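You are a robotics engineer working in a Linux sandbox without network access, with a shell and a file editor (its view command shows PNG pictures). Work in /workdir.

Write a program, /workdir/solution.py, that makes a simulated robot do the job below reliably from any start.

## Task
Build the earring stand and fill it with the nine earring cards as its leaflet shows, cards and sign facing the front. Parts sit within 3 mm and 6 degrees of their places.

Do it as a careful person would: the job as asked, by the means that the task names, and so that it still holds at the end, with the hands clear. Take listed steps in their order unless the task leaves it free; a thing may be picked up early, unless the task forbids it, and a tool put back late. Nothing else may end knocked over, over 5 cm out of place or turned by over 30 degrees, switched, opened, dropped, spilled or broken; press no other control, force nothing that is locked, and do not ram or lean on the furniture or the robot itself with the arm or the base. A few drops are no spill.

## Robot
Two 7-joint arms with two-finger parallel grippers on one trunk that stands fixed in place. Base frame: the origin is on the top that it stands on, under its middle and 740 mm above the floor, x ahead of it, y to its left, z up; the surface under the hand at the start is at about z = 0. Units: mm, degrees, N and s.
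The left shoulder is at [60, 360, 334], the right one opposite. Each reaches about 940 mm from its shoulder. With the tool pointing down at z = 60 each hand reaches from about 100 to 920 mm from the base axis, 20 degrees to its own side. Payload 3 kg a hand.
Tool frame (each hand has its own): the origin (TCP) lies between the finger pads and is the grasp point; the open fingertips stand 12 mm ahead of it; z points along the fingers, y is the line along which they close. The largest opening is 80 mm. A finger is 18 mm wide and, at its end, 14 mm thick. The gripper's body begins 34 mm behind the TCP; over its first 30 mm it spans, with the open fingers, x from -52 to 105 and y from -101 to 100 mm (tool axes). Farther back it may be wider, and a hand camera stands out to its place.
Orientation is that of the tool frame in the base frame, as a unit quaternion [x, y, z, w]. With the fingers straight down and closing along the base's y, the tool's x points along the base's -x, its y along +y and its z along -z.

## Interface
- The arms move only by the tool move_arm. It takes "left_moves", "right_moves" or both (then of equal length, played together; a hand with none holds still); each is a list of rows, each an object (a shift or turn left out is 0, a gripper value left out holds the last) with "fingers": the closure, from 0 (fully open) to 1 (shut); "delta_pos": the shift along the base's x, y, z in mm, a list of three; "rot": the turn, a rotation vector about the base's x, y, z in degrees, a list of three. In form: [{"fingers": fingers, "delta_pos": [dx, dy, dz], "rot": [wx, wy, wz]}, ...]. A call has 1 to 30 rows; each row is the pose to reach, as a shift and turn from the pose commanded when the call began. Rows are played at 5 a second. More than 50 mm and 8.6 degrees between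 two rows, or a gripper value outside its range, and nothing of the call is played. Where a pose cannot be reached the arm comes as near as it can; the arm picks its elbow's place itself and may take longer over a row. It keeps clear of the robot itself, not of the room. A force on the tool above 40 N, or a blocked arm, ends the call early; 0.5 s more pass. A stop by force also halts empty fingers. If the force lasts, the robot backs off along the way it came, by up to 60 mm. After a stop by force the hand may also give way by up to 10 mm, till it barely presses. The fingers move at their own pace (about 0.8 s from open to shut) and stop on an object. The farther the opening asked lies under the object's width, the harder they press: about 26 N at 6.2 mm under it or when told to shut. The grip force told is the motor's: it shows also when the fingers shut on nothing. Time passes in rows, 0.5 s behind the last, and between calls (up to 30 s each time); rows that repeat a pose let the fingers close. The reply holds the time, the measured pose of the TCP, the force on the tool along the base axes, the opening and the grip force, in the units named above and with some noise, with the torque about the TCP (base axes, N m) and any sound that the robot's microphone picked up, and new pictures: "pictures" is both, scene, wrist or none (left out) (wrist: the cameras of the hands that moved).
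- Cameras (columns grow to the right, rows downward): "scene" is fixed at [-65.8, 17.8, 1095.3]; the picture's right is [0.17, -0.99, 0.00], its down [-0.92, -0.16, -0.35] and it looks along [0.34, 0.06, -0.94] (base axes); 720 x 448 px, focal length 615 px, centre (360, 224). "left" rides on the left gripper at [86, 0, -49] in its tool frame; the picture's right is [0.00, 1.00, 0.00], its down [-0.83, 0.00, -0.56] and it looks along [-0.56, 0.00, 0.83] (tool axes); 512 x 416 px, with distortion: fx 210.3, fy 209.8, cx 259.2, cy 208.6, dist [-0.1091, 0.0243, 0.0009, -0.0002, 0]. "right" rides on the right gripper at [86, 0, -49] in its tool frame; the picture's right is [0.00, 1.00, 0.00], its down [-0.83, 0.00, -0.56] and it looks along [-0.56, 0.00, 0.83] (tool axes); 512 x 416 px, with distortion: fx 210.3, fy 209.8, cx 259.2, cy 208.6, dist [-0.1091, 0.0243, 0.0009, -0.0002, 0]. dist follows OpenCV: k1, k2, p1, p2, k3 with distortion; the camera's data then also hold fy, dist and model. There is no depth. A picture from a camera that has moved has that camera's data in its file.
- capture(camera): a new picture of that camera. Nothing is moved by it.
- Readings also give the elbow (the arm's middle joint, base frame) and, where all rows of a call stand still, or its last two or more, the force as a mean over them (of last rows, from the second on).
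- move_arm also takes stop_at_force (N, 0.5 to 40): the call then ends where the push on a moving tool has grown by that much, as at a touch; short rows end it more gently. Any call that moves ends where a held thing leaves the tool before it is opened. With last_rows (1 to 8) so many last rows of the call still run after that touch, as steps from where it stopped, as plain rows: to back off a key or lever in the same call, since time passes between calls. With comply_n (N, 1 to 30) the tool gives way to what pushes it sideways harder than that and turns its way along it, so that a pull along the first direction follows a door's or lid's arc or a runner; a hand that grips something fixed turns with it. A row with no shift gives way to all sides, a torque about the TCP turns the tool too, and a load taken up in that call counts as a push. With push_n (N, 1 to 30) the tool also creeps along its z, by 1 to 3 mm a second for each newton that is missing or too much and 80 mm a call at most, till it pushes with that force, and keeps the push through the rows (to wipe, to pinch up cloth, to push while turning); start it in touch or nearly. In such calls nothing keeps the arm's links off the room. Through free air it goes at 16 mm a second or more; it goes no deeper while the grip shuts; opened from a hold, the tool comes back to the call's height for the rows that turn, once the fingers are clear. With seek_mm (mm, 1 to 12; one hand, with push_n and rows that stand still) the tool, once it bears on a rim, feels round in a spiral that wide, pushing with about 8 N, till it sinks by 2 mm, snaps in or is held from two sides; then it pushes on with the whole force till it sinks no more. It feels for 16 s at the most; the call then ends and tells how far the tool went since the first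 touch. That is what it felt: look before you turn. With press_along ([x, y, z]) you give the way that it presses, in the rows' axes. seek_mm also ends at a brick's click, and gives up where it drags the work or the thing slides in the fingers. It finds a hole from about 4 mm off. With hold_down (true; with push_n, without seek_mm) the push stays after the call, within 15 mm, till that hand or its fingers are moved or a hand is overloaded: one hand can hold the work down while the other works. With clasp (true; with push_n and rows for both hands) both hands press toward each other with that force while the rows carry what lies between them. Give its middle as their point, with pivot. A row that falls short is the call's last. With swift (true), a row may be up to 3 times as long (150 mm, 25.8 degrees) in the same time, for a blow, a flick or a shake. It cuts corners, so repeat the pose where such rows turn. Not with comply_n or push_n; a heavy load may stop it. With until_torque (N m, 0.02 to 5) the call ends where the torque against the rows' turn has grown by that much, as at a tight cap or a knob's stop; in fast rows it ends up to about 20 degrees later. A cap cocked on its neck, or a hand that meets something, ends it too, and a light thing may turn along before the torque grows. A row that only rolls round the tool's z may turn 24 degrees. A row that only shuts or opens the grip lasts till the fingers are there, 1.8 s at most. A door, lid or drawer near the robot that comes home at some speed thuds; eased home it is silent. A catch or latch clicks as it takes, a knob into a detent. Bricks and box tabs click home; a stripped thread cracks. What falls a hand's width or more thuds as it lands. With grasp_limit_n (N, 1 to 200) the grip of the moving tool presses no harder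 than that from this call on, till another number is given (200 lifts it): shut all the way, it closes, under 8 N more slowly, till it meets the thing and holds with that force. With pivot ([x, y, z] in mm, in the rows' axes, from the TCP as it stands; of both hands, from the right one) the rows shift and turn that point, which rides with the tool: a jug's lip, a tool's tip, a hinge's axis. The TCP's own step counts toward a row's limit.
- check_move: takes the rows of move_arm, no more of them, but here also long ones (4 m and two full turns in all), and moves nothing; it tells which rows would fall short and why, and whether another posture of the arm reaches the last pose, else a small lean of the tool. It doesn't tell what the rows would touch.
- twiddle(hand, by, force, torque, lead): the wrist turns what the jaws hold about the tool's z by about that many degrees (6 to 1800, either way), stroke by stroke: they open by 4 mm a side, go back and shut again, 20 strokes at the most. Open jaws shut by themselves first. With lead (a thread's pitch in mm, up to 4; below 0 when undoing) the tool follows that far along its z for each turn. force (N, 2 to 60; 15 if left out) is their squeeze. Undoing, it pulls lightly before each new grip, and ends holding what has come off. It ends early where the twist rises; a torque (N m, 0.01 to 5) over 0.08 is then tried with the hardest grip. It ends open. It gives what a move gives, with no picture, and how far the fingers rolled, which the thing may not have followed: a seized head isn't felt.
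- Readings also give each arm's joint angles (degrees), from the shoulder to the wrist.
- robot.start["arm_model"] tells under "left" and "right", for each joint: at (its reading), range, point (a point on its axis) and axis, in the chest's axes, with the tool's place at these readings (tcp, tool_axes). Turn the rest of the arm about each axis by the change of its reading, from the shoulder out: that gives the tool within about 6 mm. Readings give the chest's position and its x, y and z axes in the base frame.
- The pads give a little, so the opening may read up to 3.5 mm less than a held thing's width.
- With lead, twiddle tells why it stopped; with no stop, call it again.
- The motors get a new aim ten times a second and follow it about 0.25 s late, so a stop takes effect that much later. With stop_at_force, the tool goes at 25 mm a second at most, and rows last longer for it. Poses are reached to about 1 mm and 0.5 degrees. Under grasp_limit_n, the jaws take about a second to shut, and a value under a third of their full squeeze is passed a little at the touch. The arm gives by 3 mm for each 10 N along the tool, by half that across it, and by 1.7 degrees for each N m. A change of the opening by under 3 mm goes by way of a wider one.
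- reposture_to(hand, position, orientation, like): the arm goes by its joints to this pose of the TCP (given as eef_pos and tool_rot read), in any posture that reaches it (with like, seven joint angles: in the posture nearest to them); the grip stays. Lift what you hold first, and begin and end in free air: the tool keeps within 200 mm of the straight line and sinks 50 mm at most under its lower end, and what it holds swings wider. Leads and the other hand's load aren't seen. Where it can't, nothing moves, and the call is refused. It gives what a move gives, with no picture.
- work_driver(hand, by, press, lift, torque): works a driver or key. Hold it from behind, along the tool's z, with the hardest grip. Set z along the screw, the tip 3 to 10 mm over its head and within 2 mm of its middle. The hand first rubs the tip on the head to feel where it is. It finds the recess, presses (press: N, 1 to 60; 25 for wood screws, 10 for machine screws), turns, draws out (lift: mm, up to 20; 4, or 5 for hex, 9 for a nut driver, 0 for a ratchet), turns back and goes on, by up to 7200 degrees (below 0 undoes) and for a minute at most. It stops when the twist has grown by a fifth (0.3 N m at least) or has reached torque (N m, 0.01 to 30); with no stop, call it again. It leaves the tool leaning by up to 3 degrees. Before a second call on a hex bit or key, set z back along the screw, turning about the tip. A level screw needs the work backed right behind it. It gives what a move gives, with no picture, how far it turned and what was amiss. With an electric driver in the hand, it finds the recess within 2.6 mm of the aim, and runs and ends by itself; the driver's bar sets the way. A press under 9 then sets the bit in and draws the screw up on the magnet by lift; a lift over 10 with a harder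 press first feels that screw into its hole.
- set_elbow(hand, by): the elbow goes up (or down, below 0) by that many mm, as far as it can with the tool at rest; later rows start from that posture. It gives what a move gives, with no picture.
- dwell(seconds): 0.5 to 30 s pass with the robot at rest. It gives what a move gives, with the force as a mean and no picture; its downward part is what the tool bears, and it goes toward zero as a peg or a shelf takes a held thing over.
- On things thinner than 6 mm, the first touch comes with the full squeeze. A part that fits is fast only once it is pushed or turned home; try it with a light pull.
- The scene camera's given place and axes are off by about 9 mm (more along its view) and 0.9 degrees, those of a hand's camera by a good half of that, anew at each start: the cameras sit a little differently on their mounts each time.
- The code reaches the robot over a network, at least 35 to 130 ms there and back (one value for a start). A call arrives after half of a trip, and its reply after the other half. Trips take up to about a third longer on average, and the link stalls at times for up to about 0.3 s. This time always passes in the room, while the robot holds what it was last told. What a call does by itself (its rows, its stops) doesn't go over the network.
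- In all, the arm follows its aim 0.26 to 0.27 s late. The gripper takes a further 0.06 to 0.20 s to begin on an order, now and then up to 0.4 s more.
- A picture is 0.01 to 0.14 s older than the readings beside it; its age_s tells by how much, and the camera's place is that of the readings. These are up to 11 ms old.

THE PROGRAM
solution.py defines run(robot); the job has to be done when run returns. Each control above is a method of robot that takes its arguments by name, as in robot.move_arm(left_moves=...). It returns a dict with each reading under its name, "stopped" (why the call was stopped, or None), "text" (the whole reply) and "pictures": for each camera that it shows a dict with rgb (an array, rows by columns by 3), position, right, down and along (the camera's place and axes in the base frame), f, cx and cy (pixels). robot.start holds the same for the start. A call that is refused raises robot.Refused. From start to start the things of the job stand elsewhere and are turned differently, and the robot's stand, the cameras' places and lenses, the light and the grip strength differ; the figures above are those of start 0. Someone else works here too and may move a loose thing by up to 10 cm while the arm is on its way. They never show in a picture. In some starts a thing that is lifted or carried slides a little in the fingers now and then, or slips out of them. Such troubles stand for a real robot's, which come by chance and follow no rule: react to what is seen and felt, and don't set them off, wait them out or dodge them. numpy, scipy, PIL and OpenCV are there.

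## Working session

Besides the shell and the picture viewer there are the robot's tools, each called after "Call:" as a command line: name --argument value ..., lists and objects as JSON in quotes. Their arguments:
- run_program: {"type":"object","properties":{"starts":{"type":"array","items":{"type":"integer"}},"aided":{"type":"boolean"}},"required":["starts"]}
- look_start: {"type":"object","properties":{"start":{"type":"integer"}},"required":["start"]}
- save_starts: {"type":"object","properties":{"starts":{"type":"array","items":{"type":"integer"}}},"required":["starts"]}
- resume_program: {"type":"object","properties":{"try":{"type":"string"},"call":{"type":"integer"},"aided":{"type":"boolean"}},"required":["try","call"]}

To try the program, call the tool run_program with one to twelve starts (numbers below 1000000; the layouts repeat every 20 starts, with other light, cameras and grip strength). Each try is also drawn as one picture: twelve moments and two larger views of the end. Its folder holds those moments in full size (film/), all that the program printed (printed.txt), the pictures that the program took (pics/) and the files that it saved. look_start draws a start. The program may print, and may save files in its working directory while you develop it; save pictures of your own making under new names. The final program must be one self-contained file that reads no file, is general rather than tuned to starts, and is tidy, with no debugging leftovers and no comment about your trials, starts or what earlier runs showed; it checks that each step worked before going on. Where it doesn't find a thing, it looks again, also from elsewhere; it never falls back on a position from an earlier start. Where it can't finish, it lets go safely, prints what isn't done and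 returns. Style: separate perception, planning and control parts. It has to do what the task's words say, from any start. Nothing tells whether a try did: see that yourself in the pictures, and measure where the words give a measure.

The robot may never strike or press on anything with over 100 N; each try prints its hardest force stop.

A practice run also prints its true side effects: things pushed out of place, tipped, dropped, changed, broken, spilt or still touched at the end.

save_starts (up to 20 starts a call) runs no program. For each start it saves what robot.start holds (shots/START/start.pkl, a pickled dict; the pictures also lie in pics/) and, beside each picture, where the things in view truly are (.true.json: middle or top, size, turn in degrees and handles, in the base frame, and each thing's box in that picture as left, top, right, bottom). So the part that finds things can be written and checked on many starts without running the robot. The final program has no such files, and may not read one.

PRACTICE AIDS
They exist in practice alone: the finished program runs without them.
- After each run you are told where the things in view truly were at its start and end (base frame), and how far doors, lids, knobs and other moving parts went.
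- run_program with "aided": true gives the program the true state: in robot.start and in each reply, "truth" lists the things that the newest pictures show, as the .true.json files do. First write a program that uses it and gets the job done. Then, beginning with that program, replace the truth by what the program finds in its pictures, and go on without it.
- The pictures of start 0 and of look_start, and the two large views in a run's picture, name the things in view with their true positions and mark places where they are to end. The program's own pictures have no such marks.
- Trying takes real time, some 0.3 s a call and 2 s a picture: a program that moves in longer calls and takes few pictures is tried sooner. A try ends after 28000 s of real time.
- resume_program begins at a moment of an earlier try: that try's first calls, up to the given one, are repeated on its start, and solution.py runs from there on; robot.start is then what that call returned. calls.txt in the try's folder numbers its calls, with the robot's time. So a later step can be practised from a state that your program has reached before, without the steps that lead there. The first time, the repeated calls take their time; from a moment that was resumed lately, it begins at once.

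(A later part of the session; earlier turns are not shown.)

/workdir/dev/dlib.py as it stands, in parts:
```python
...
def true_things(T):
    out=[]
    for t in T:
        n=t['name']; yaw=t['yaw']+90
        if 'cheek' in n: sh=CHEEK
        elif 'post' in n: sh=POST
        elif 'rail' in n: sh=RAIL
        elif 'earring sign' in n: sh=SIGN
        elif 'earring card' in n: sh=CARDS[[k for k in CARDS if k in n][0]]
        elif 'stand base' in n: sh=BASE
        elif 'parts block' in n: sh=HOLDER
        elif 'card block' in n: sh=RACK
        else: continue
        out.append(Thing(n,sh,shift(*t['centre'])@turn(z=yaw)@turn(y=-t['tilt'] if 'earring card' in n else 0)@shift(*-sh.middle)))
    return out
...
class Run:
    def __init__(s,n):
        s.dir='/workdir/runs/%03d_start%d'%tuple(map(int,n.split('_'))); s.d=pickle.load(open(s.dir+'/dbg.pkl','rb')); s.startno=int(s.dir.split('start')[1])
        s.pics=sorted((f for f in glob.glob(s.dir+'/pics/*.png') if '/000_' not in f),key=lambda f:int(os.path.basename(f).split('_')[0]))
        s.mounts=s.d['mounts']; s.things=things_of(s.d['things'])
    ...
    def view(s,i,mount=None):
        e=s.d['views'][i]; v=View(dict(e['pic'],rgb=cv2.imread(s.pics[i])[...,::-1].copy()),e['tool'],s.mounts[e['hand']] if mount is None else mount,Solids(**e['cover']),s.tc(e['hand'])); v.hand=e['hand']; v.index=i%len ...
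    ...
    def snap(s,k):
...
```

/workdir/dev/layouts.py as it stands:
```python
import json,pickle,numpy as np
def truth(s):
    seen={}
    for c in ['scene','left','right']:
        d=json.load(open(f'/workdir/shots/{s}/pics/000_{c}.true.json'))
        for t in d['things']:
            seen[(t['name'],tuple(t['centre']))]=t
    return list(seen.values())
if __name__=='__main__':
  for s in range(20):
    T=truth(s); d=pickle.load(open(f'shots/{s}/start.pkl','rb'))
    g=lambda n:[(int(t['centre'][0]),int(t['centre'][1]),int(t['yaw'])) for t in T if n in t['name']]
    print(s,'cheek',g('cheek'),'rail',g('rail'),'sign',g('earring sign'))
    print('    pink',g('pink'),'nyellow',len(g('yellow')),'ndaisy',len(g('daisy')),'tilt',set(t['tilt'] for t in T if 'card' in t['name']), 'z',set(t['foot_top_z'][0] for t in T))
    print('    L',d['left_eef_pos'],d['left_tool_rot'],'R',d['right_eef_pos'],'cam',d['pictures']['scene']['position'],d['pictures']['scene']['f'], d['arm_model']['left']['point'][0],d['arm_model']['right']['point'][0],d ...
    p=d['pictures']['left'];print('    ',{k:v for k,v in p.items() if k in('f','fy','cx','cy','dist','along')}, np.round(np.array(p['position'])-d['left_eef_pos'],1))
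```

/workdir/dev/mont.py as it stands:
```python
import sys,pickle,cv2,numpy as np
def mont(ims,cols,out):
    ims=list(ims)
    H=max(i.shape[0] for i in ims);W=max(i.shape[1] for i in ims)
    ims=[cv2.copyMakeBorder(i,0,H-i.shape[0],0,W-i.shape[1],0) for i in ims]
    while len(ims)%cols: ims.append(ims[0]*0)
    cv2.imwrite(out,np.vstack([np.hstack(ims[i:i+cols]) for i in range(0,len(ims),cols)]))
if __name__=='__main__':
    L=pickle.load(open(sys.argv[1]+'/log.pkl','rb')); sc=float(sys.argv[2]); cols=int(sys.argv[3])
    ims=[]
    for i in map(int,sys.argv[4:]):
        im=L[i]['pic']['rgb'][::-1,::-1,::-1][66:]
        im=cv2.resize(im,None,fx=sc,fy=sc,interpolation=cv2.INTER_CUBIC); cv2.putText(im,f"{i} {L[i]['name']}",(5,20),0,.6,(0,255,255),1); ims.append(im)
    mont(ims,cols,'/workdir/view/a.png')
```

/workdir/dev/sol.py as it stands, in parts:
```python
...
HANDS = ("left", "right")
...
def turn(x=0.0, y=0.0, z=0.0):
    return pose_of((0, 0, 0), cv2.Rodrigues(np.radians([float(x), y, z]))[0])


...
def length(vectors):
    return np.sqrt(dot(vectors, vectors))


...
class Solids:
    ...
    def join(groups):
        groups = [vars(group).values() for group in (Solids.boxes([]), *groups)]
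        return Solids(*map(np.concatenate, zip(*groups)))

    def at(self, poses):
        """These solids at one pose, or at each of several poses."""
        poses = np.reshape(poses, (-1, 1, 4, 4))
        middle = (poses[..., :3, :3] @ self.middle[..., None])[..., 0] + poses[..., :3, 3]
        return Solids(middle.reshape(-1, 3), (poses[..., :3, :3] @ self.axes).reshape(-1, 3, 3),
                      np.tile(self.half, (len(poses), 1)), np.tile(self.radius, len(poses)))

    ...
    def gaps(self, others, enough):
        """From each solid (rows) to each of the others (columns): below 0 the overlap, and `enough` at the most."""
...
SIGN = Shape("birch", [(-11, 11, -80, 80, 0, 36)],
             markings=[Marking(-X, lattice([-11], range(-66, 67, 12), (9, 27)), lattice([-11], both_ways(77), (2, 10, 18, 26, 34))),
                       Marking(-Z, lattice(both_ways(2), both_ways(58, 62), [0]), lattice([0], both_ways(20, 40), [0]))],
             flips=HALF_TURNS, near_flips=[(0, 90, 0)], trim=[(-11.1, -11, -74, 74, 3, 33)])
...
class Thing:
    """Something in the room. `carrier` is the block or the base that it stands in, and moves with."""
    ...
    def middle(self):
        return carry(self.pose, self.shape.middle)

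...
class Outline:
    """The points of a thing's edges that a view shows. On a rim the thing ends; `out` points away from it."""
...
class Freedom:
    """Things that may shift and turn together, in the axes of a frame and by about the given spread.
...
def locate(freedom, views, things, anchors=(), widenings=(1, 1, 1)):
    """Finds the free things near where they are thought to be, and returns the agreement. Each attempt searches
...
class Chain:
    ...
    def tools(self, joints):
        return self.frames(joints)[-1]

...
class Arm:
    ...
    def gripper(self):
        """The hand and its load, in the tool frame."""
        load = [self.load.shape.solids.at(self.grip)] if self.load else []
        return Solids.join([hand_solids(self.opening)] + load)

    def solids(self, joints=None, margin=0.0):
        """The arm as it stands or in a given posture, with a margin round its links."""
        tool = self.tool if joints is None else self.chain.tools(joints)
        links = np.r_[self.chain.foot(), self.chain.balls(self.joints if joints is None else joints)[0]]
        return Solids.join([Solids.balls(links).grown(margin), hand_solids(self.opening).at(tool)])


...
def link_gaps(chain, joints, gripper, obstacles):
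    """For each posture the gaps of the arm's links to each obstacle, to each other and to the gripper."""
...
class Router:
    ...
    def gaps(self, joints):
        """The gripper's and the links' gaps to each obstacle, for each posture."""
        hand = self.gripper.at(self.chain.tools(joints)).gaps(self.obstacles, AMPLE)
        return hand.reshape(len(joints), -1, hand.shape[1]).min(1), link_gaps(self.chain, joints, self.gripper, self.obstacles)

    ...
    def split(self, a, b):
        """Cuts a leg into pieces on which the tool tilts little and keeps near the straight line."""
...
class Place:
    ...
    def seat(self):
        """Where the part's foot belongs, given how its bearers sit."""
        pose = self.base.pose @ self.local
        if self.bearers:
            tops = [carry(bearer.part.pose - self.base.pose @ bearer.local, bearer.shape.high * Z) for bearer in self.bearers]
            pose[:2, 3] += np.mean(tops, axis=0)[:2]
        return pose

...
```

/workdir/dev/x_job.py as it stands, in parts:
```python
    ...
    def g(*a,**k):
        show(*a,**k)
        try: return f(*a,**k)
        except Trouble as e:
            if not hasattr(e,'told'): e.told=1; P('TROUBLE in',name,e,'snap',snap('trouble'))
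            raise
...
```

```bash
cd /workdir && cat > dev/t21.py <<'E'
# gaps of hand to things along executed calls: t21.py run first last [snap]
from dlib import *
r=Run(sys.argv[1]); a,b=map(int,sys.argv[2:4])
for c in r.d['calls'][a-1:b]:
    if 'after' not in c: continue
    sc,places,pl=r.snap(int(sys.argv[4]) if len(sys.argv)>4 else c['snap'])
    for h in HANDS:
        j0,j1=np.array(c['before'][h]),np.array(c['after'][h])
        if np.abs(j1-j0).max()<.3: continue
        arm=sc.arms[h]; J=np.linspace(j0,j1,40); T=arm.chain.tools(J); out=[]
        for t in sc.things:
            if t is arm.load: continue
            G=arm.gripper(); g=G.at(T).gaps(t.shape.solids.at(t.pose),30).min(1).reshape(40,-1)
            l=link_gaps(arm.chain,J,G,t.shape.solids.at(t.pose))[:,:-2].min()
            if g.min()<12 or l<8: out.append('%s%s %.1f (box %d at %.2f; link %.0f)'%(t.name[:7],t.middle.round(),g.min(),g.min(0).argmin(),g.min(1).argmin()/39,l))
        print(c['n'],c['k'][:4],h,T[0,:3,3].round(),T[-1,:3,3].round(),'; '.join(out))
E
dev/py dev/t21.py 32_65 512 535 31
```

```text
512 move right [318. -25. 161.] [318. -24. 156.] drop ca[366. -71. 154.] 7.5 (box 0 at 1.00; link 68); daisy c[319. -11. 121.] 2.7 (box 6 at 0.00; link 87); hoop ca[366. -12. 155.] 6.4 (box 0 at 1.00; link 66)
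514 move right [318. -24. 156.] [319. -24. 163.] drop ca[366. -71. 154.] 6.8 (box 0 at 0.00; link 68); daisy c[319. -11. 121.] 1.8 (box 6 at 1.00; link 86); hoop ca[366. -12. 155.] 5.6 (box 0 at 0.00; link 66)
515 move right [319. -24. 163.] [328. -25. 185.] drop ca[366. -71. 154.] 11.0 (box 11 at 0.62; link 72); daisy c[319. -11. 121.] 0.1 (box 6 at 0.15; link 93); hoop ca[366. -12. 155.] 3.3 (box 11 at 0.62; link 70)
520 repo left [338.  91. 179.] [425.  74. 275.] 
521 repo left [425.  74. 275.] [495.  80. 386.] 
522 repo left [495.  80. 386.] [542. 110. 509.] 
523 repo left [542. 110. 509.] [559. 152. 637.] 
524 repo left [559. 152. 637.] [546. 203. 764.] 
525 repo left [546. 203. 764.] [501. 254. 883.] 
526 repo left [501. 254. 883.] [424. 299. 991.] 
527 repo left [424. 299. 991.] [ 321.  330. 1080.] 
528 repo left [ 321.  330. 1080.] [ 342.  299. 1005.] 
529 repo left [ 342.  299. 1005.] [346. 298. 917.] 
530 repo left [346. 298. 917.] [330. 321. 832.] 
531 repo left [330. 321. 832.] [289. 360. 762.] 
533 repo right [328. -25. 185.] [327. -24. 226.] hoop ca[366. -12. 155.] 7.0 (box 10 at 0.00; link 85)
534 repo right [327. -24. 226.] [190. 263. 120.] 
```

```bash
cd /workdir && cat > dev/t22.py <<'E'
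from dlib import *
r=Run(sys.argv[1]); a,b=map(int,sys.argv[2:4]); base=r.things[0]
for i,T in r.d['truth']:
    if a<=i<=b:
        print(i,r.d['views'][i]['call'],r.d['views'][i]['hand'][0],' | '.join('%s %s t%s y%s'%(t['name'].split()[-3 if 'card' in t['name'] else -1][:5],np.array(t['centre']).round(1),t.get('tilt'),t['yaw']) for t in T if abs(t['centre'][1]-base.middle[1])<80 and t['centre'][2]>50))
E
dev/py dev/t22.py 32_65 59 72 | sed 's/  */ /g'; dev/py - <<'E'
from dlib import *
r=Run('32_65'); print(r.d['truth'][66][1][:2], len(r.d['truth'][66][1]))
E
```

```text
59 456 r rail [368. -71. 123.] t0 y-90.0 | rail [322. -70. 89.] t0 y90.0 | rail [275. -70. 55.] t0 y90.0 | drop [364. -71. 155.] t6 y-90.0 | hoop [ 365. -130. 155.] t4 y-90.0
60 458 l rail [368. -71. 123.] t0 y-90.0 | rail [322. -70. 89.] t0 y90.0 | rail [275. -70. 55.] t0 y90.0 | drop [364. -71. 155.] t6 y-90.0 | hoop [ 365. -130. 155.] t4 y-90.0
61 469 l rail [368. -71. 123.] t0 y-90.0 | rail [322. -70. 89.] t0 y90.0 | rail [275. -70. 55.] t0 y90.0 | drop [364. -71. 155.] t6 y-90.0 | hoop [ 365. -130. 155.] t4 y-90.0
62 483 l rail [368. -71. 123.] t0 y-90.0 | rail [322. -70. 89.] t0 y90.0 | rail [275. -70. 55.] t0 y90.0 | drop [364. -71. 155.] t6 y-90.0 | hoop [ 365. -130. 155.] t4 y-90.0
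63 490 r rail [368. -71. 123.] t0 y-90.0 | rail [322. -70. 89.] t0 y90.0 | rail [275. -70. 55.] t0 y90.0 | drop [364. -71. 155.] t6 y-90.0 | hoop [ 365. -130. 155.] t4 y-90.0
64 505 r rail [368. -71. 123.] t0 y-90.0 | rail [322. -70. 89.] t0 y90.0 | rail [275. -70. 55.] t0 y90.0 | drop [364. -71. 155.] t6 y-90.0 | daisy [324. -11. 151.] t3 y-90.0 | hoop [ 365. -130. 155.] t4 y-90.0
65 507 l rail [368. -71. 123.] t0 y-90.0 | rail [322. -70. 89.] t0 y90.0 | rail [275. -70. 55.] t0 y90.0 | drop [364. -71. 155.] t6 y-90.0 | daisy [324. -11. 151.] t3 y-90.0 | hoop [ 365. -130. 155.] t4 y-90.0
66 517 r rail [368. -71. 123.] t0 y-90.0 | rail [322. -71. 89.] t0 y90.0 | rail [275. -70. 55.] t0 y90.0 | drop [364. -71. 155.] t6 y-90.0 | daisy [317. -11. 121.] t6 y-90.0 | hoop [ 364. -130. 155.] t5 y-90.0
67 519 l rail [368. -71. 123.] t0 y-90.0 | rail [322. -71. 89.] t0 y90.0 | rail [275. -70. 55.] t0 y90.0 | drop [364. -71. 155.] t6 y-90.0 | daisy [317. -11. 121.] t6 y-90.0 | hoop [ 364. -130. 155.] t5 y-90.0
68 536 r rail [368. -71. 123.] t0 y-90.0 | rail [322. -71. 89.] t0 y90.0 | rail [275. -70. 55.] t0 y90.0 | drop [370. -71. 155.] t6 y-90.0 | daisy [317. -11. 121.] t6 y-90.0 | hoop [ 370. -130. 155.] t6 y-90.0
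69 557 r rail [368. -71. 123.] t0 y-90.0 | rail [322. -71. 89.] t0 y90.0 | rail [275. -70. 55.] t0 y90.0 | drop [370. -71. 155.] t6 y-90.0 | daisy [ 323. -129. 151.] t2 y-90.0 | daisy [317. -11. 121.] t6 y-90.0 | hoop [ 370. -130. 155.] t6 y-90.0
70 559 l rail [368. -71. 123.] t0 y-90.0 | rail [322. -71. 89.] t0 y90.0 | rail [275. -70. 55.] t0 y90.0 | drop [370. -71. 155.] t6 y-90.0 | daisy [ 323. -129. 151.] t2 y-90.0 | daisy [317. -11. 121.] t6 y-90.0 | hoop [ 370. -130. 155.] t6 y-90.0
71 570 r rail [368. -71. 123.] t0 y-90.0 | rail [321. -70. 89.] t0 y90.0 | rail [275. -70. 55.] t0 y90.0 | drop [370. -70. 155.] t6 y-90.0 | daisy [ 317. -129. 121.] t6 y-90.0 | daisy [317. -11. 121.] t6 y-90.0 | hoop [ 370. -130. 155.] t6 y-90.0
72 572 l rail [368. -71. 123.] t0 y-90.0 | rail [321. -70. 89.] t0 y90.0 | rail [275. -70. 55.] t0 y90.0 | drop [370. -70. 155.] t6 y-90.0 | daisy [ 317. -129. 121.] t6 y-90.0 | daisy [317. -11. 121.] t6 y-90.0 | hoop [ 370. -130. 155.] t6 y-90.0
[{'name': 'stepped cheek', 'centre': [322.0, -167.0, 66.0], 'size': [6.0, 127.0, 120.0], 'yaw': -90.0, 'tilt': 0, 'foot_top_z': [6.0, 126.0]}, {'name': 'sign post', 'centre': [422.0, -247.0, 112.0], 'size': [12.0, 12.0, 212.0], 'yaw': -91.0, 'tilt': 0, 'foot_top_z': [6.0, 218.0]}] 16
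```

```bash
cd /workdir && cat > dev/t23.py <<'E'
from dlib import *
for d in sorted(glob.glob('/workdir/runs/0[23]*_start*')):
    n=os.path.basename(d).replace('start','')
    if int(n[:3])<int(sys.argv[1]) or not os.path.exists(d+'/dbg.pkl'): continue
    r=Run(n); base=r.things[0]; h=[]; C={c['n']:c.get('t') for c in r.d['calls']}
    for i,T in r.d['truth']:
        if i>=len(r.d['views']): continue
        for t in T:
            if 'earring sign' in t['name'] and abs(t['centre'][2]-216)<2 and abs(t['centre'][1]-base.middle[1])<10:
                h.append('%.0fs:%g,%g'%(C[r.d['views'][i]['call']],t['centre'][0],t['centre'][1]))
    s=[t for t in r.things if t.shape is SIGN][0]
    print(n,base.middle[:2].round(1),'est',s.middle[:2].round(1),' '.join(h))
E
dev/py dev/t23.py 24; awk '/== sign/{f=1} f' runs/032_start60/dbg.txt | cut -c1-170 | grep -v "card\|holds" | head -30;  awk '/== sign/{f=1} f' runs/032_start68/dbg.txt | cut -c1-170 | grep -v "card\|holds" | head -24
```

```text
024_40 [329.7  80.2] est [401.   80.6] 1167s:401,81 1168s:401,81 1184s:401,81 1190s:401,81 1198s:401,81 1202s:401,81 1209s:401,81 1213s:401,81 1224s:401,81 1228s:401,81 1233s:401,81 1248s:401,81 1254s:401,81 1260s:401,81 1265s:401,81 1272s:401,81 1276s:401,81 1282s:401,81
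024_42 [329.6 429.5] est [381.1 717.7] 
024_43 [329.2  80.6] est [400.5  81. ] 1227s:401,81 1228s:401,81 1244s:401,81 1251s:401,81 1263s:401,81 1271s:401,81 1280s:401,81 1285s:401,81 1298s:401,81 1303s:401,81 1307s:401,81
024_51 [278.8  80.2] est [409.7 324.8] 
024_54 [330.  329.9] est [402.1 629. ] 
024_57 [329.8  30.4] est [401.4  29.6] 1332s:401,30 1333s:401,30 1341s:401,30 1348s:401,30 1356s:401,30 1360s:401,30 1368s:401,30 1374s:401,30 1385s:401,30 1388s:401,30 1397s:401,30 1403s:401,30 1410s:401,30 1416s:401,30 1421s:401,30 1431s:401,30 1436s:401,30 1444s:401,30 1457s:401,30 1461s:401,30 1468s:401,30 1472s:401,30 1480s:401,30 1483s:401,30 1489s:401,30
025_41 [329.8 -69.7] est [420.  163.9] 
025_42 [330.1 429.8] est [380.6 716.8] 
025_45 [329.9 -69.9] est [406.1 199.2] 
025_51 [280.2  80.2] est [410.2 324.9] 
025_52 [330.2 429.9] est [463.  633.4] 
025_53 [330.2 -69.8] est [460.2 203.4] 
025_54 [330.  329.9] est [402.7 628.8] 
025_55 [329.8 330.1] est [424.8 541.5] 
026_44 [330.1 -69.9] est [401.2 -70.8] 1224s:401,-70 1225s:401,-70 1238s:401,-70 1246s:401,-70 1255s:401,-70 1259s:401,-70 1266s:401,-70 1270s:401,-70 1279s:401,-70 1284s:401,-70 1293s:401,-70
027_41 [329.3 -69.8] est [401.3 -70.4] 1128s:401,-70 1129s:401,-70 1144s:401,-70 1154s:401,-70
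027_42 [329.2 429.7] est [401.3 430.5] 1471s:400,431 1472s:400,431 1487s:400,431 1492s:400,431
027_45 [329.4 -69.5] est [401.  -69.9] 1336s:400,-70 1337s:400,-70 1351s:400,-70 1358s:400,-70
027_46 [329.6  24.7] est [400.   26.5] 1668s:400,27 1670s:400,27 1680s:400,27 1687s:400,27
027_49 [329.7 -70.1] est [400.  -70.6] 1280s:399,-71 1281s:399,-71 1292s:399,-71 1299s:399,-71
027_51 [279.   80.5] est [350.3  79. ] 1541s:350,79 1542s:350,79 1551s:350,79 1557s:350,79
027_52 [330.6 429.8] est [463.2 633.3] 
027_53 [329.9 -69.2] est [401.6 -69.6] 1125s:401,-70 1126s:401,-70 1140s:401,-70 1148s:401,-70
027_54 [328.5 329.9] est [400.  330.4] 1408s:400,330 1409s:400,330 1419s:400,330 1428s:400,330
027_55 [329.6 330.1] est [400.9 331.1] 1482s:400,330 1484s:400,330 1502s:400,330 1510s:400,330
029_52 [329.8 430. ] est [462.8 633.2] 
029_53 [329.6 -69.7] est [401.2 -69.6] 1402s:401,-69 1403s:401,-69 1416s:401,-69 1432s:401,-69
030_47 [330.   30.2] est [460.3 275.3] 
030_48 [329.7 -20.3] est [441.5 261. ] 
030_50 [329.7 -19.8] est [427.3 260.9] 
030_56 [330.7  30.2] est [400.9  30.7] 1984s:401,31 1985s:401,31 2003s:401,31 2014s:401,31
030_58 [352.1 -31.8] est [444.7 191.1] 
030_59 [329. -70.] est [400.8 -70.7] 1692s:401,-70 1693s:401,-70 1726s:401,-70 1741s:401,-70
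031_48 [329.  -19.6] est [400.  -19.9] 1837s:400,-20 1838s:400,-20 1854s:400,-20 1866s:400,-20
031_52 [329.5 429.9] est [400.6 430.6] 2251s:400,431 2252s:400,431 2262s:400,431 2272s:400,431
032_60 [329.2  80.8] est [402.6  81. ] 1529s:403,81 1530s:403,81 1556s:403,81 1566s:403,81
032_61 [329.  -69.8] est [419.4 163.7] 
032_62 [328.9 430.2] est [400.2 430.9] 1985s:400,431 1986s:400,431 1997s:400,431 2008s:400,431
032_63 [329.5  80.2] est [401.   80.7] 1401s:400,81 1402s:400,81 1428s:400,81 1437s:400,81
032_64 [329.7 -69.5] est [400.8 -69.3] 1469s:400,-69 1470s:400,-69 1482s:400,-69 1500s:400,-69
032_65 [329.1 -70.1] est [400.4 -70.4] 1838s:400,-70 1839s:400,-70 1864s:400,-70 1880s:400,-70
032_66 [330.   30.6] est [400.5  30.3] 1568s:401,30 1570s:401,30 1582s:401,30 1593s:401,30
032_67 [329.9  29.9] est [401.1  29.5] 1411s:401,30 1413s:401,30 1424s:401,30 1436s:401,30
032_68 [328.8 -19.3] est [400.2 -19.4] 1881s:407,-20 1882s:407,-20 1894s:407,-20 1899s:407,-20 1905s:407,-20 1911s:407,-20 1919s:407,-20 1924s:407,-20 1931s:407,-20 1942s:407,-20 1985s:400,-19 1987s:400,-19 2004s:400,-19 2019s:400,-19
032_69 [329.3 -69.4] est [400.3 -70. ] 1535s:401,-70 1536s:401,-70 1558s:401,-70 1573s:401,-70
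== sign call 906 t 1466 snap 57
 FETCH sign [427.71 361.95 0. ] left grasp [0. 0. 27.] [0. 0. -1.] w22 r0 cost 0.5 [-1. 17. 0. 159. -1. 4. -107.] call 906 t 1466 snap 58
 fit158 sign [107] [0.28 -0.37 0. -0. 0. -0. ] agree 0.95 doubt 0.68
 glide 915 l togo [-0.21 0.58 0.6 ] off [0.21 -0.58 -0.6 ] [-0.02 -0.16 0.05] F [0.1, -0.7, 0.0] w 40.0
 glide 916 l togo [0.49 0.58 -0.3 ] off [-0.49 -0.58 0.3 ] [-0.02 -0.16 0.05] F [-0.4, -0.1, -0.5] w 40.0
 grip 21.8 F [0.0, -0.2, 0.3] [0.01, 0.01, -0.02]
 DELIVER left 3 cost 0.2 [38. -13. 2. 144. 1. 49. -51.] call 918 t 1494 snap 59
 glide 921 l togo [0.05 -0.49 -0.2 ] off [-0.05 0.49 0.2 ] [-0.08 -0.24 0.13] F [0.1, 0.0, -0.5] w 21.8
 fit159 base [108, 109] [-0.1 0.04 0. 0. -0. 0.07] agree 0.91 doubt 0.55
 fit160 post [108, 109] [0.01 0.03 0.15 -0.22 0.05 0. ] agree 0.88 doubt 3.61
 fit161 post [108, 109] [0.2 -0.06 -0.06 -0.29 0.15 -0. ] agree 0.86 doubt 2.68
 fit162 sign [108, 109] [0.36 0.12 -1.26 -0.11 -0.04 -0.01] agree 0.93 doubt 0.39
 flips sign [108, 109] [0.04 0.09 0.06 0. ]
 glide 934 l togo [0.21 0.2 0.14] off [-0.21 -0.2 -0.14] [-0.15 -0.35 0.06] F [-0.1, 0.5, -0.9] w 21.8
 glide 935 l togo [-0.79 -0. -1.56] off [0.79 0. 1.56] [-0.06 -0.27 0.06] F [-0.1, -0.2, 3.2] w 21.8
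 LOWER True h 0.1
 fit163 sign [110, 111] [2.13 0. 0.16 -0.18 1.49 0.03] agree 0.92 doubt 0.49
== inspect call 942 t 1530 snap 60
NOTE unlike 949 [-71. 87. 90. 141. -2. 45. 48.] [-71. 82. 91. 141. 4. 45. 44.]
NOTE unlike 950 [-73. 91. 94. 134. 7. 64. 69.] [-74. 81. 93. 133. 17. 66. 62.]
 fit164 base [112, 113] [0.13 -0.11 -0. -0. -0. -0.1 ] agree 0.90 doubt 0.55
 fit174 sign [112, 113] [1.6 -0.06 0.63 -0.04 0.99 0.06] agree 0.96 doubt 0.77
END cpu 164 s, 114 views, 973 calls, t 1574
== sign call 1126 t 1825 snap 66
 FETCH sign [442.06 261.68 -0. ] right grasp [0. 0. 27.] [0. 0. -1.] w22 r7 cost 0.4 [60. 54. -0. 83. -9. 39. -27.] call 1126 t 1825 snap 67
 fit190 sign [132] [-0.51 -0.53 0. 0. -0. 0.08] agree 0.86 doubt 0.68
 glide 1133 r togo [0.18 0.99 0.33] off [-0.18 -0.99 -0.33] [0.13 -0.13 0.05] F [0.4, 0.4, 0.0] w 46.6
 glide 1134 r togo [0.29 0.27 1.24] off [-0.29 -0.27 -1.24] [0.13 -0.13 0.05] F [-0.4, -0.4, 0.2] w 46.6
 grip 21.5 F [-0.1, 0.2, 2.4] [0.0, 0.04, -0.02]
 DELIVER right 3 cost 0.2 [44. -6. 1. 137. 0. 50. -45.] call 1136 t 1848 snap 68
 glide 1139 r togo [-0.04 -0.4 -0.3 ] off [0.04 0.4 0.3 ] [0.08 0.08 0.23] F [0.3, 0.6, -1.6] w 21.5
 fit191 base [133, 134] [-0.08 0.97 0. 0. -0. -0.11] agree 0.86 doubt 0.53
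 fit192 post [133, 134] [0.1 0.05 -0.21 -0.02 0.24 0.01] agree 0.89 doubt 2.00
 fit193 post [133, 134] [-0.01 0.01 -0.37 -0.18 -0.11 -0. ] agree 0.84 doubt 2.98
 fit194 sign [133, 134] [-0.45 -0.11 0.55 -0.01 -0.06 0.16] agree 0.93 doubt 0.39
 flips sign [133, 134] [0.09 0.16 0.08 0. ]
 glide 1150 r togo [-0.55 -0.38 0.65] off [0.55 0.38 -0.65] [0.01 0.09 0.17] F [0.2, 1.5, -0.7] w 21.5
 glide 1151 r togo [-0.45 0.02 -1.45] off [0.45 -0.02 1.45] [0.09 0.01 0.17] F [-1.3, 0.1, 2.8] w 21.5
 LOWER True h -0.1
 fit195 sign [135, 136] [6.61 -0.4 -0.09 0.05 1.41 0.21] agree 0.91 doubt 0.52
NOTE not seated [6.61 -0.4 -0.09 0.05 1.41 0.21]
NOTE find_fallen sign [406.81 -18.91 215.91] call 1158 t 1882 snap 69
 fit196 sign [137, 138, 139, 140] [-0.11 0.03 0.36 0.02 -0.03 0.03] agree 0.92 doubt 0.63
 fit197 sign [137, 138, 139, 140] [-0.83 -0.41 -2.26 -0.35 -20.48 0.1 ] agree 0.56 doubt 0.81
 fit198 sign [141, 142, 143, 137, 138, 139, 140] [0.58 -0.07 -0.04 -0.04 -1.55 -0.02] agree 0.89 doubt 0.46
 flips sign [137, 138, 139, 140] [0.39 -0.63 -1.07 -0.06]
NOTE found sign [407.3 -18.9 216.2] x [1. 0. 0.] z [-0. -0. 1.] call 1191 t 1931 snap 70
```

```bash
cd /workdir && awk '/== .* card on the top/{f=1} /== left card on the top rail call 773/{f=0} f' runs/032_start62/dbg.txt | grep "==\|FETCH\|DELIVER\|HANDOVER\|NOTE\|FEEL" | cut -c1-170; cat > dev/t24.py <<'E'
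# lean of one seated card in each view: t24.py run place first last
from dlib import *
r=Run(sys.argv[1]); sc,places,_=r.snap(-1); p=[p for p in places if ''.join(w[0] for w in p.name.split() if w not in('card','on','the','rail'))==sys.argv[2]][0]
for i in range(int(sys.argv[3]),int(sys.argv[4])+1):
    v=r.view(i); c=r.d['views'][i]['call']; s=r.snap(r.d['calls'][c-1]['snap'])[0]; out=[]
    T=[t for t in s.things if length(t.middle-p.part.middle)>15]
    for lean in(-6,6):
        t=Thing('c',p.shape,p.seat()@turn(y=lean)); o=Outline(t,v,T+[t])
        if len(o.point)>10: out.append('%d pts %.2f'%(len(o.point),locate(Freedom([t],t.pose,(.6,.8,.8,1,.5,.8)),[v],T+[t],(),(0,))))
    if out: print(i,c,v.hand,out)
E
dev/py dev/t24.py 32_62 lt 60 92
```

```text
== left card on the top rail call 449 t 703 snap 23
 FETCH hoop card [285.63 654.38 5. ] left grasp [0. 0. 62.] [0. 0. -1.] w1.5 r0 cost 0.3 [-43. 8. -8. 160. 6. 11. 47.] call 449 t 703 snap 24
 DELIVER left 3 cost 0.9 [-44. -29. 25. 165. 17. 43. 55.] call 462 t 741 snap 25
== middle card on the top rail call 485 t 775 snap 27
 FETCH drop card [228.2 700.75 5. ] left grasp [0. 0. 67.] [0. -0.36 -0.93] w1.5 r0 cost 0.3 [-65. 12. -2. 147. 20. 40. 19.] call 485 t 775 snap 28
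 DELIVER left 3 cost 0.5 [-30. -27. 9. 163. 29. 56. 49.] call 499 t 801 snap 29
== right card on the top rail call 522 t 835 snap 30
 FETCH hoop card [198.09 633.39 5. ] left grasp [0. 0. 67.] [0. -0.45 -0.89] w1.5 r0 cost 0.3 [-73. 6. 4. 157. 22. 42. 15.] call 522 t 835 snap 31
 DELIVER left 3 cost 0.9 [-39. -31. 26. 164. 45. 62. 45.] call 534 t 861 snap 32
== inspect call 565 t 906 snap 33
== left card on the middle rail call 591 t 942 snap 34
 FETCH daisy card [170.45 747.86 5. ] left grasp [0. 24. 65.] [0. -0.91 -0.41] w1.5 r0 cost 0.4 [-85. 43. 1. 103. 17. 98. 11.] call 591 t 942 snap 35
 DELIVER left 3 cost 0.4 [-32. 9. -20. 141. 35. 92. 19.] call 603 t 978 snap 36
== right card on the middle rail call 626 t 1011 snap 37
 FETCH daisy card [213.1 759.46 5. ] left grasp [0. 0. 56.] [-0.42 0. -0.91] w50 r0 cost 1.7 [10. 51. -66. 139. 48. 47. 99.] call 626 t 1011 snap 38
 DELIVER left 3 cost 2.9 [6. -16. -9. 160. -3. 64. -179.] call 655 t 1055 snap 39
NOTE unlike 667 [33. -52. -40. 135. -79. 171. -201.] [26. -48. -36. 135. -78. 165. -204.]
== middle card on the middle rail call 704 t 1120 snap 40
 FETCH hoop card [242.07 644.99 5. ] left grasp [0. 0. 67.] [0. -0.28 -0.96] w1.5 r0 cost 0.4 [-58. 6. -1. 158. 24. 30. -157.] call 704 t 1120 snap 41
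 DELIVER left 3 cost 9.0 [-62. -39. 46. 168. 46. 62. -145.] call 725 t 1155 snap 42
== inspect call 748 t 1193 snap 44
NOTE not seated [0.64 0.63 0.4 -0.29 4.01 0.07]
60 473 right ['37 pts 0.21', '20 pts 0.17']
61 483 left ['25 pts 0.74', '34 pts 0.20']
62 485 right ['42 pts 0.38', '20 pts 0.22']
64 507 left ['17 pts 0.70']
65 509 right ['42 pts 0.71', '34 pts 0.21']
66 520 left ['42 pts 0.87', '42 pts 0.21']
67 522 right ['42 pts 0.71', '42 pts 0.07']
70 552 right ['19 pts 0.79', '15 pts 0.15']
72 565 right ['19 pts 0.79', '15 pts 0.25']
73 584 right ['42 pts 0.74', '30 pts 0.33']
74 591 left ['42 pts 0.79', '42 pts 0.43']
75 598 left ['15 pts 0.51', '15 pts 0.34']
76 611 left ['48 pts 0.81', '42 pts 0.07']
77 613 right ['37 pts 0.68', '42 pts 0.28']
78 624 left ['39 pts 0.46', '41 pts 0.07']
79 626 right ['36 pts 0.80', '41 pts 0.31']
82 691 right ['30 pts 0.50', '24 pts 0.67']
84 704 right ['22 pts 0.37', '17 pts 0.58']
85 720 left ['14 pts 0.26', '14 pts 0.55']
86 734 left ['32 pts 0.12', '25 pts 0.77']
87 736 right ['24 pts 0.00', '29 pts 0.75']
88 746 left ['34 pts 0.14', '26 pts 0.75']
89 748 right ['29 pts 0.75']
90 766 right ['42 pts 0.37', '30 pts 0.69']
91 773 left ['42 pts 0.58', '42 pts 0.80']
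92 778 left ['42 pts 0.12', '42 pts 0.77']
```

```bash
cd /workdir && awk '/== left cheek/{f=1} /== .* rail/{f=0} f' runs/032_start62/dbg.txt | cut -c1-210 | head -70
```

```text
== left cheek call 98 t 147 snap 0
 FETCH cheek [222.15 205.19 6. ] right grasp [-14. 0. 74.] [0.14 0. -0.99] w6 r0 cost 3.0 [41. 35. 35. 118. -46. 38. 105.] call 98 t 147 snap 1
 fit46 parts block [17] [-0.11 0.55 0. -0. -0. -0.05] agree 0.89 doubt 0.68
 glide 108 r togo [-0.23 -0.31 -0.4 ] off [0.23 0.31 0.4 ] [-0.05 -0.03 0.06] F [-0.4, 0.6, 0.7] w 25.7
 glide 109 r togo [0.35 -0.2 0.9 ] off [-0.35 0.2 -0.9 ] [-0.05 -0.03 0.06] F [-0.6, -0.2, 0.7] w 25.7
 grip 5.8 F [0.0, 0.3, 0.3] [-0.01, 0.03, 0.02]
 HANDOVER from right grasp [47. 0. 101.] [-0.71 0. -0.71] w6 r0 at [426.82 -29.29 295.57] cost 0.4 0.7 call 111 t 180 snap 2
 fit47 cheek [18, 19] [-0.11 0.01 0.14 0.37 0.03 0.06] agree 0.95 doubt 0.61
 fit48 cheek [19, 20, 21] [0.05 0.08 -0.06 0.04 -0.04 -0.1 ] agree 0.93 doubt 0.51
 glide 134 l togo [0.34 -0.54 -0.32] off [-0.34 0.54 0.32] [-0.09 0.28 0. ] F [-0.3, 0.6, 0.3] w 25.8
 glide 135 l togo [0.15 -0.07 -0.97] off [-0.15 0.07 0.97] [-0.09 0.28 0. ] F [-0.6, -0.1, -1.2] w 25.8
 grip 5.6 F [-0.5, 0.5, -0.2] [0.04, 0.01, 0.03]
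 DELIVER left 3 cost 0.8 [-39. 11. 18. 135. -18. 78. -189.] call 138 t 222 snap 3
 glide 147 l togo [-0.89 -0.25 -0.5 ] off [0.89 0.25 0.5 ] [0.11 -0.23 -0.02] F [-0.3, -0.7, -0.3] w 5.6
 fit49 base [22, 23] [-0.16 -0.05 0. -0. -0. 0.2 ] agree 0.95 doubt 0.70
 fit50 cheek [22, 23] [-0.15 -0.15 -0.02 -0.03 -0.15 -0.2 ] agree 0.92 doubt 0.50
 glide 159 l togo [-0.46 -0.02 0.4 ] off [0.46 0.02 -0.4 ] [0.16 -0.16 0.1 ] F [0.0, -0.6, -0.9] w 5.6
 glide 160 l TOUCH togo [-1.46 0.58 -17.8 ] off [1.46 -0.58 -0. ] [0. -0. -0.] F [2.7, 0.6, 0.7] w 5.6
 meanF l [3.73 0.25 3.48]
 FEEL [1. 0.07 0. ]
 glide 165 l TOUCH togo [-3.06 0.13 -14.9 ] off [3.06 -0.13 -0. ] [-0. 0. -0.] F [0.4, 0.8, 1.5] w 5.6
 meanF l [1.59 -0.01 1.82]
 meanF l [3.2 0.14 4.17]
 FEEL [1. 0.04 0. ]
 glide 172 l TOUCH togo [-5.06 0.46 -11.7 ] off [5.06 -0.46 -0. ] [-0. -0. 0.] F [2.8, 0.1, 1.9] w 5.6
 meanF l [4.89 0.28 4.77]
 FEEL [1. 0.06 0. ]
 glide 177 l TOUCH togo [-7.66 -0.5 -5.7 ] off [7.66 0.5 -0. ] [-0. 0. -0.] F [0.3, 1.4, -0.3] w 5.6
TROUBLE in deliver the left hand did not get through snap 4
NOTE look_over call 179 t 282 snap 5
 fit51 base [24, 25, 27] [-0.69 0.22 -0. 0. -0. 0.11] agree 0.92 doubt 0.79
 fit52 parts block [24, 25, 27] [-0.41 -0.34 0. -0. -0. -0.09] agree 0.92 doubt 0.67
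 fit53 card block [24, 25] [0.24 -0.55 0. -0. 0. 0.11] agree 0.92 doubt 1.00
 fit54 rail [27, 24, 25] [-0.3 -0.36 0. 0. 0. -0.01] agree 0.80 doubt 0.92
 fit55 rail [25, 27, 24] [-0.25 0. 0. -0. -0. -0.04] agree 0.93 doubt 0.82
 fit56 rail [25, 27, 24] [-0.51 0.25 0. 0. -0. -0.04] agree 0.94 doubt 0.78
 fit57 sign [24, 25] [-0.86 0.61 0. 0. 0. 0.95] agree 0.90 doubt 1.18
NOTE examine left call 205 t 316 snap 6
 fit58 cheek [28, 29] [-0.62 -0.02 -1.1 -0.02 -8.26 0.06] agree 0.93 doubt 0.64
 DELIVER left 3 cost 1.3 [-20. 6. -2. 141. -14. 68. -193.] call 223 t 339 snap 7
 glide 237 l togo [0.1 0.96 -0.16] off [-0.1 -0.96 0.16] [0.21 0.05 0.29] F [1.0, -0.5, -0.3] w 5.6
TEXT 241 reposture_to the right wrist leant on something, up to 28 N
TEXT 242 dwell the right wrist leant on something, up to 29 N
TEXT 244 dwell the right wrist leant on something, up to 29 N
 fit59 base [30, 31] [0.6 0.18 0. -0. -0. 0.03] agree 0.94 doubt 0.63
 fit60 cheek [30, 31] [0.17 -0.02 -0.36 -0.01 -0.37 -0.14] agree 0.94 doubt 0.50
TEXT 246 move_arm the right wrist leant on something, up to 29 N
 glide 246 l togo [-1.2 0.64 -0.45] off [1.2 -0.64 0.45] [-0. -0.19 -0.13] F [0.0, -0.7, 0.6] w 5.6
TEXT 247 move_arm the right wrist leant on something, up to 29 N
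 glide 247 l togo [0.3 0.44 -2.15] off [-0.3 -0.44 2.15] [0.11 -0.08 -0.17] F [0.4, 0.3, 5.2] w 5.6
 LOWER True h 0.6
TEXT 248 move_arm the right wrist leant on something, up to 29 N
TEXT 249 move_arm the right wrist leant on something, up to 29 N
TEXT 250 move_arm the right wrist leant on something, up to 29 N
TEXT 251 move_arm the right wrist leant on something, up to 28 N
TEXT 253 dwell the right wrist leant on something, up to 28 N
 fit61 cheek [32, 33] [-0.09 0.17 0.05 -0.08 0.05 -0.26] agree 0.92 doubt 0.58
 holds [-0.09 0.17 0.05 -0.08 0.05 -0.26]
 holds [-0.09 0.17 0.05 -0.08 0.05 -0.26]
== right cheek call 254 t 389 snap 8
 FETCH cheek [218.6 249.36 6. ] right grasp [32. 0. 105.] [0.14 0. -0.99] w6 r0 cost 0.6 [61. 33. 14. 108. -24. 39. 87.] call 254 t 389 snap 9
TEXT 255 reposture_to the right wrist leant on something, up to 29 N
TEXT 256 reposture_to the right wrist leant on something, up to 29 N
TEXT 257 reposture_to the right wrist leant on something, up to 29 N
TEXT 258 reposture_to the right wrist leant on something, up to 29 N
TEXT 259 move_arm the right wrist leant on something, up to 29 N
TEXT 260 reposture_to the right wrist leant on something, up to 29 N
 fit62 parts block [34] [0.65 0.61 0. -0. 0. 0.02] agree 0.96 doubt 0.67
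 glide 266 r togo [0.19 0.32 -0.7 ] off [-0.19 -0.32 0.7 ] [-0.16 -0.04 0. ] F [0.1, -0.2, -0.3] w 25.5
 glide 267 r togo [-0.03 -0.57 -0.4 ] off [0.03 0.57 0.4 ] [-0.16 -0.04 0. ] F [0.2, -0.6, -0.6] w 25.5
```

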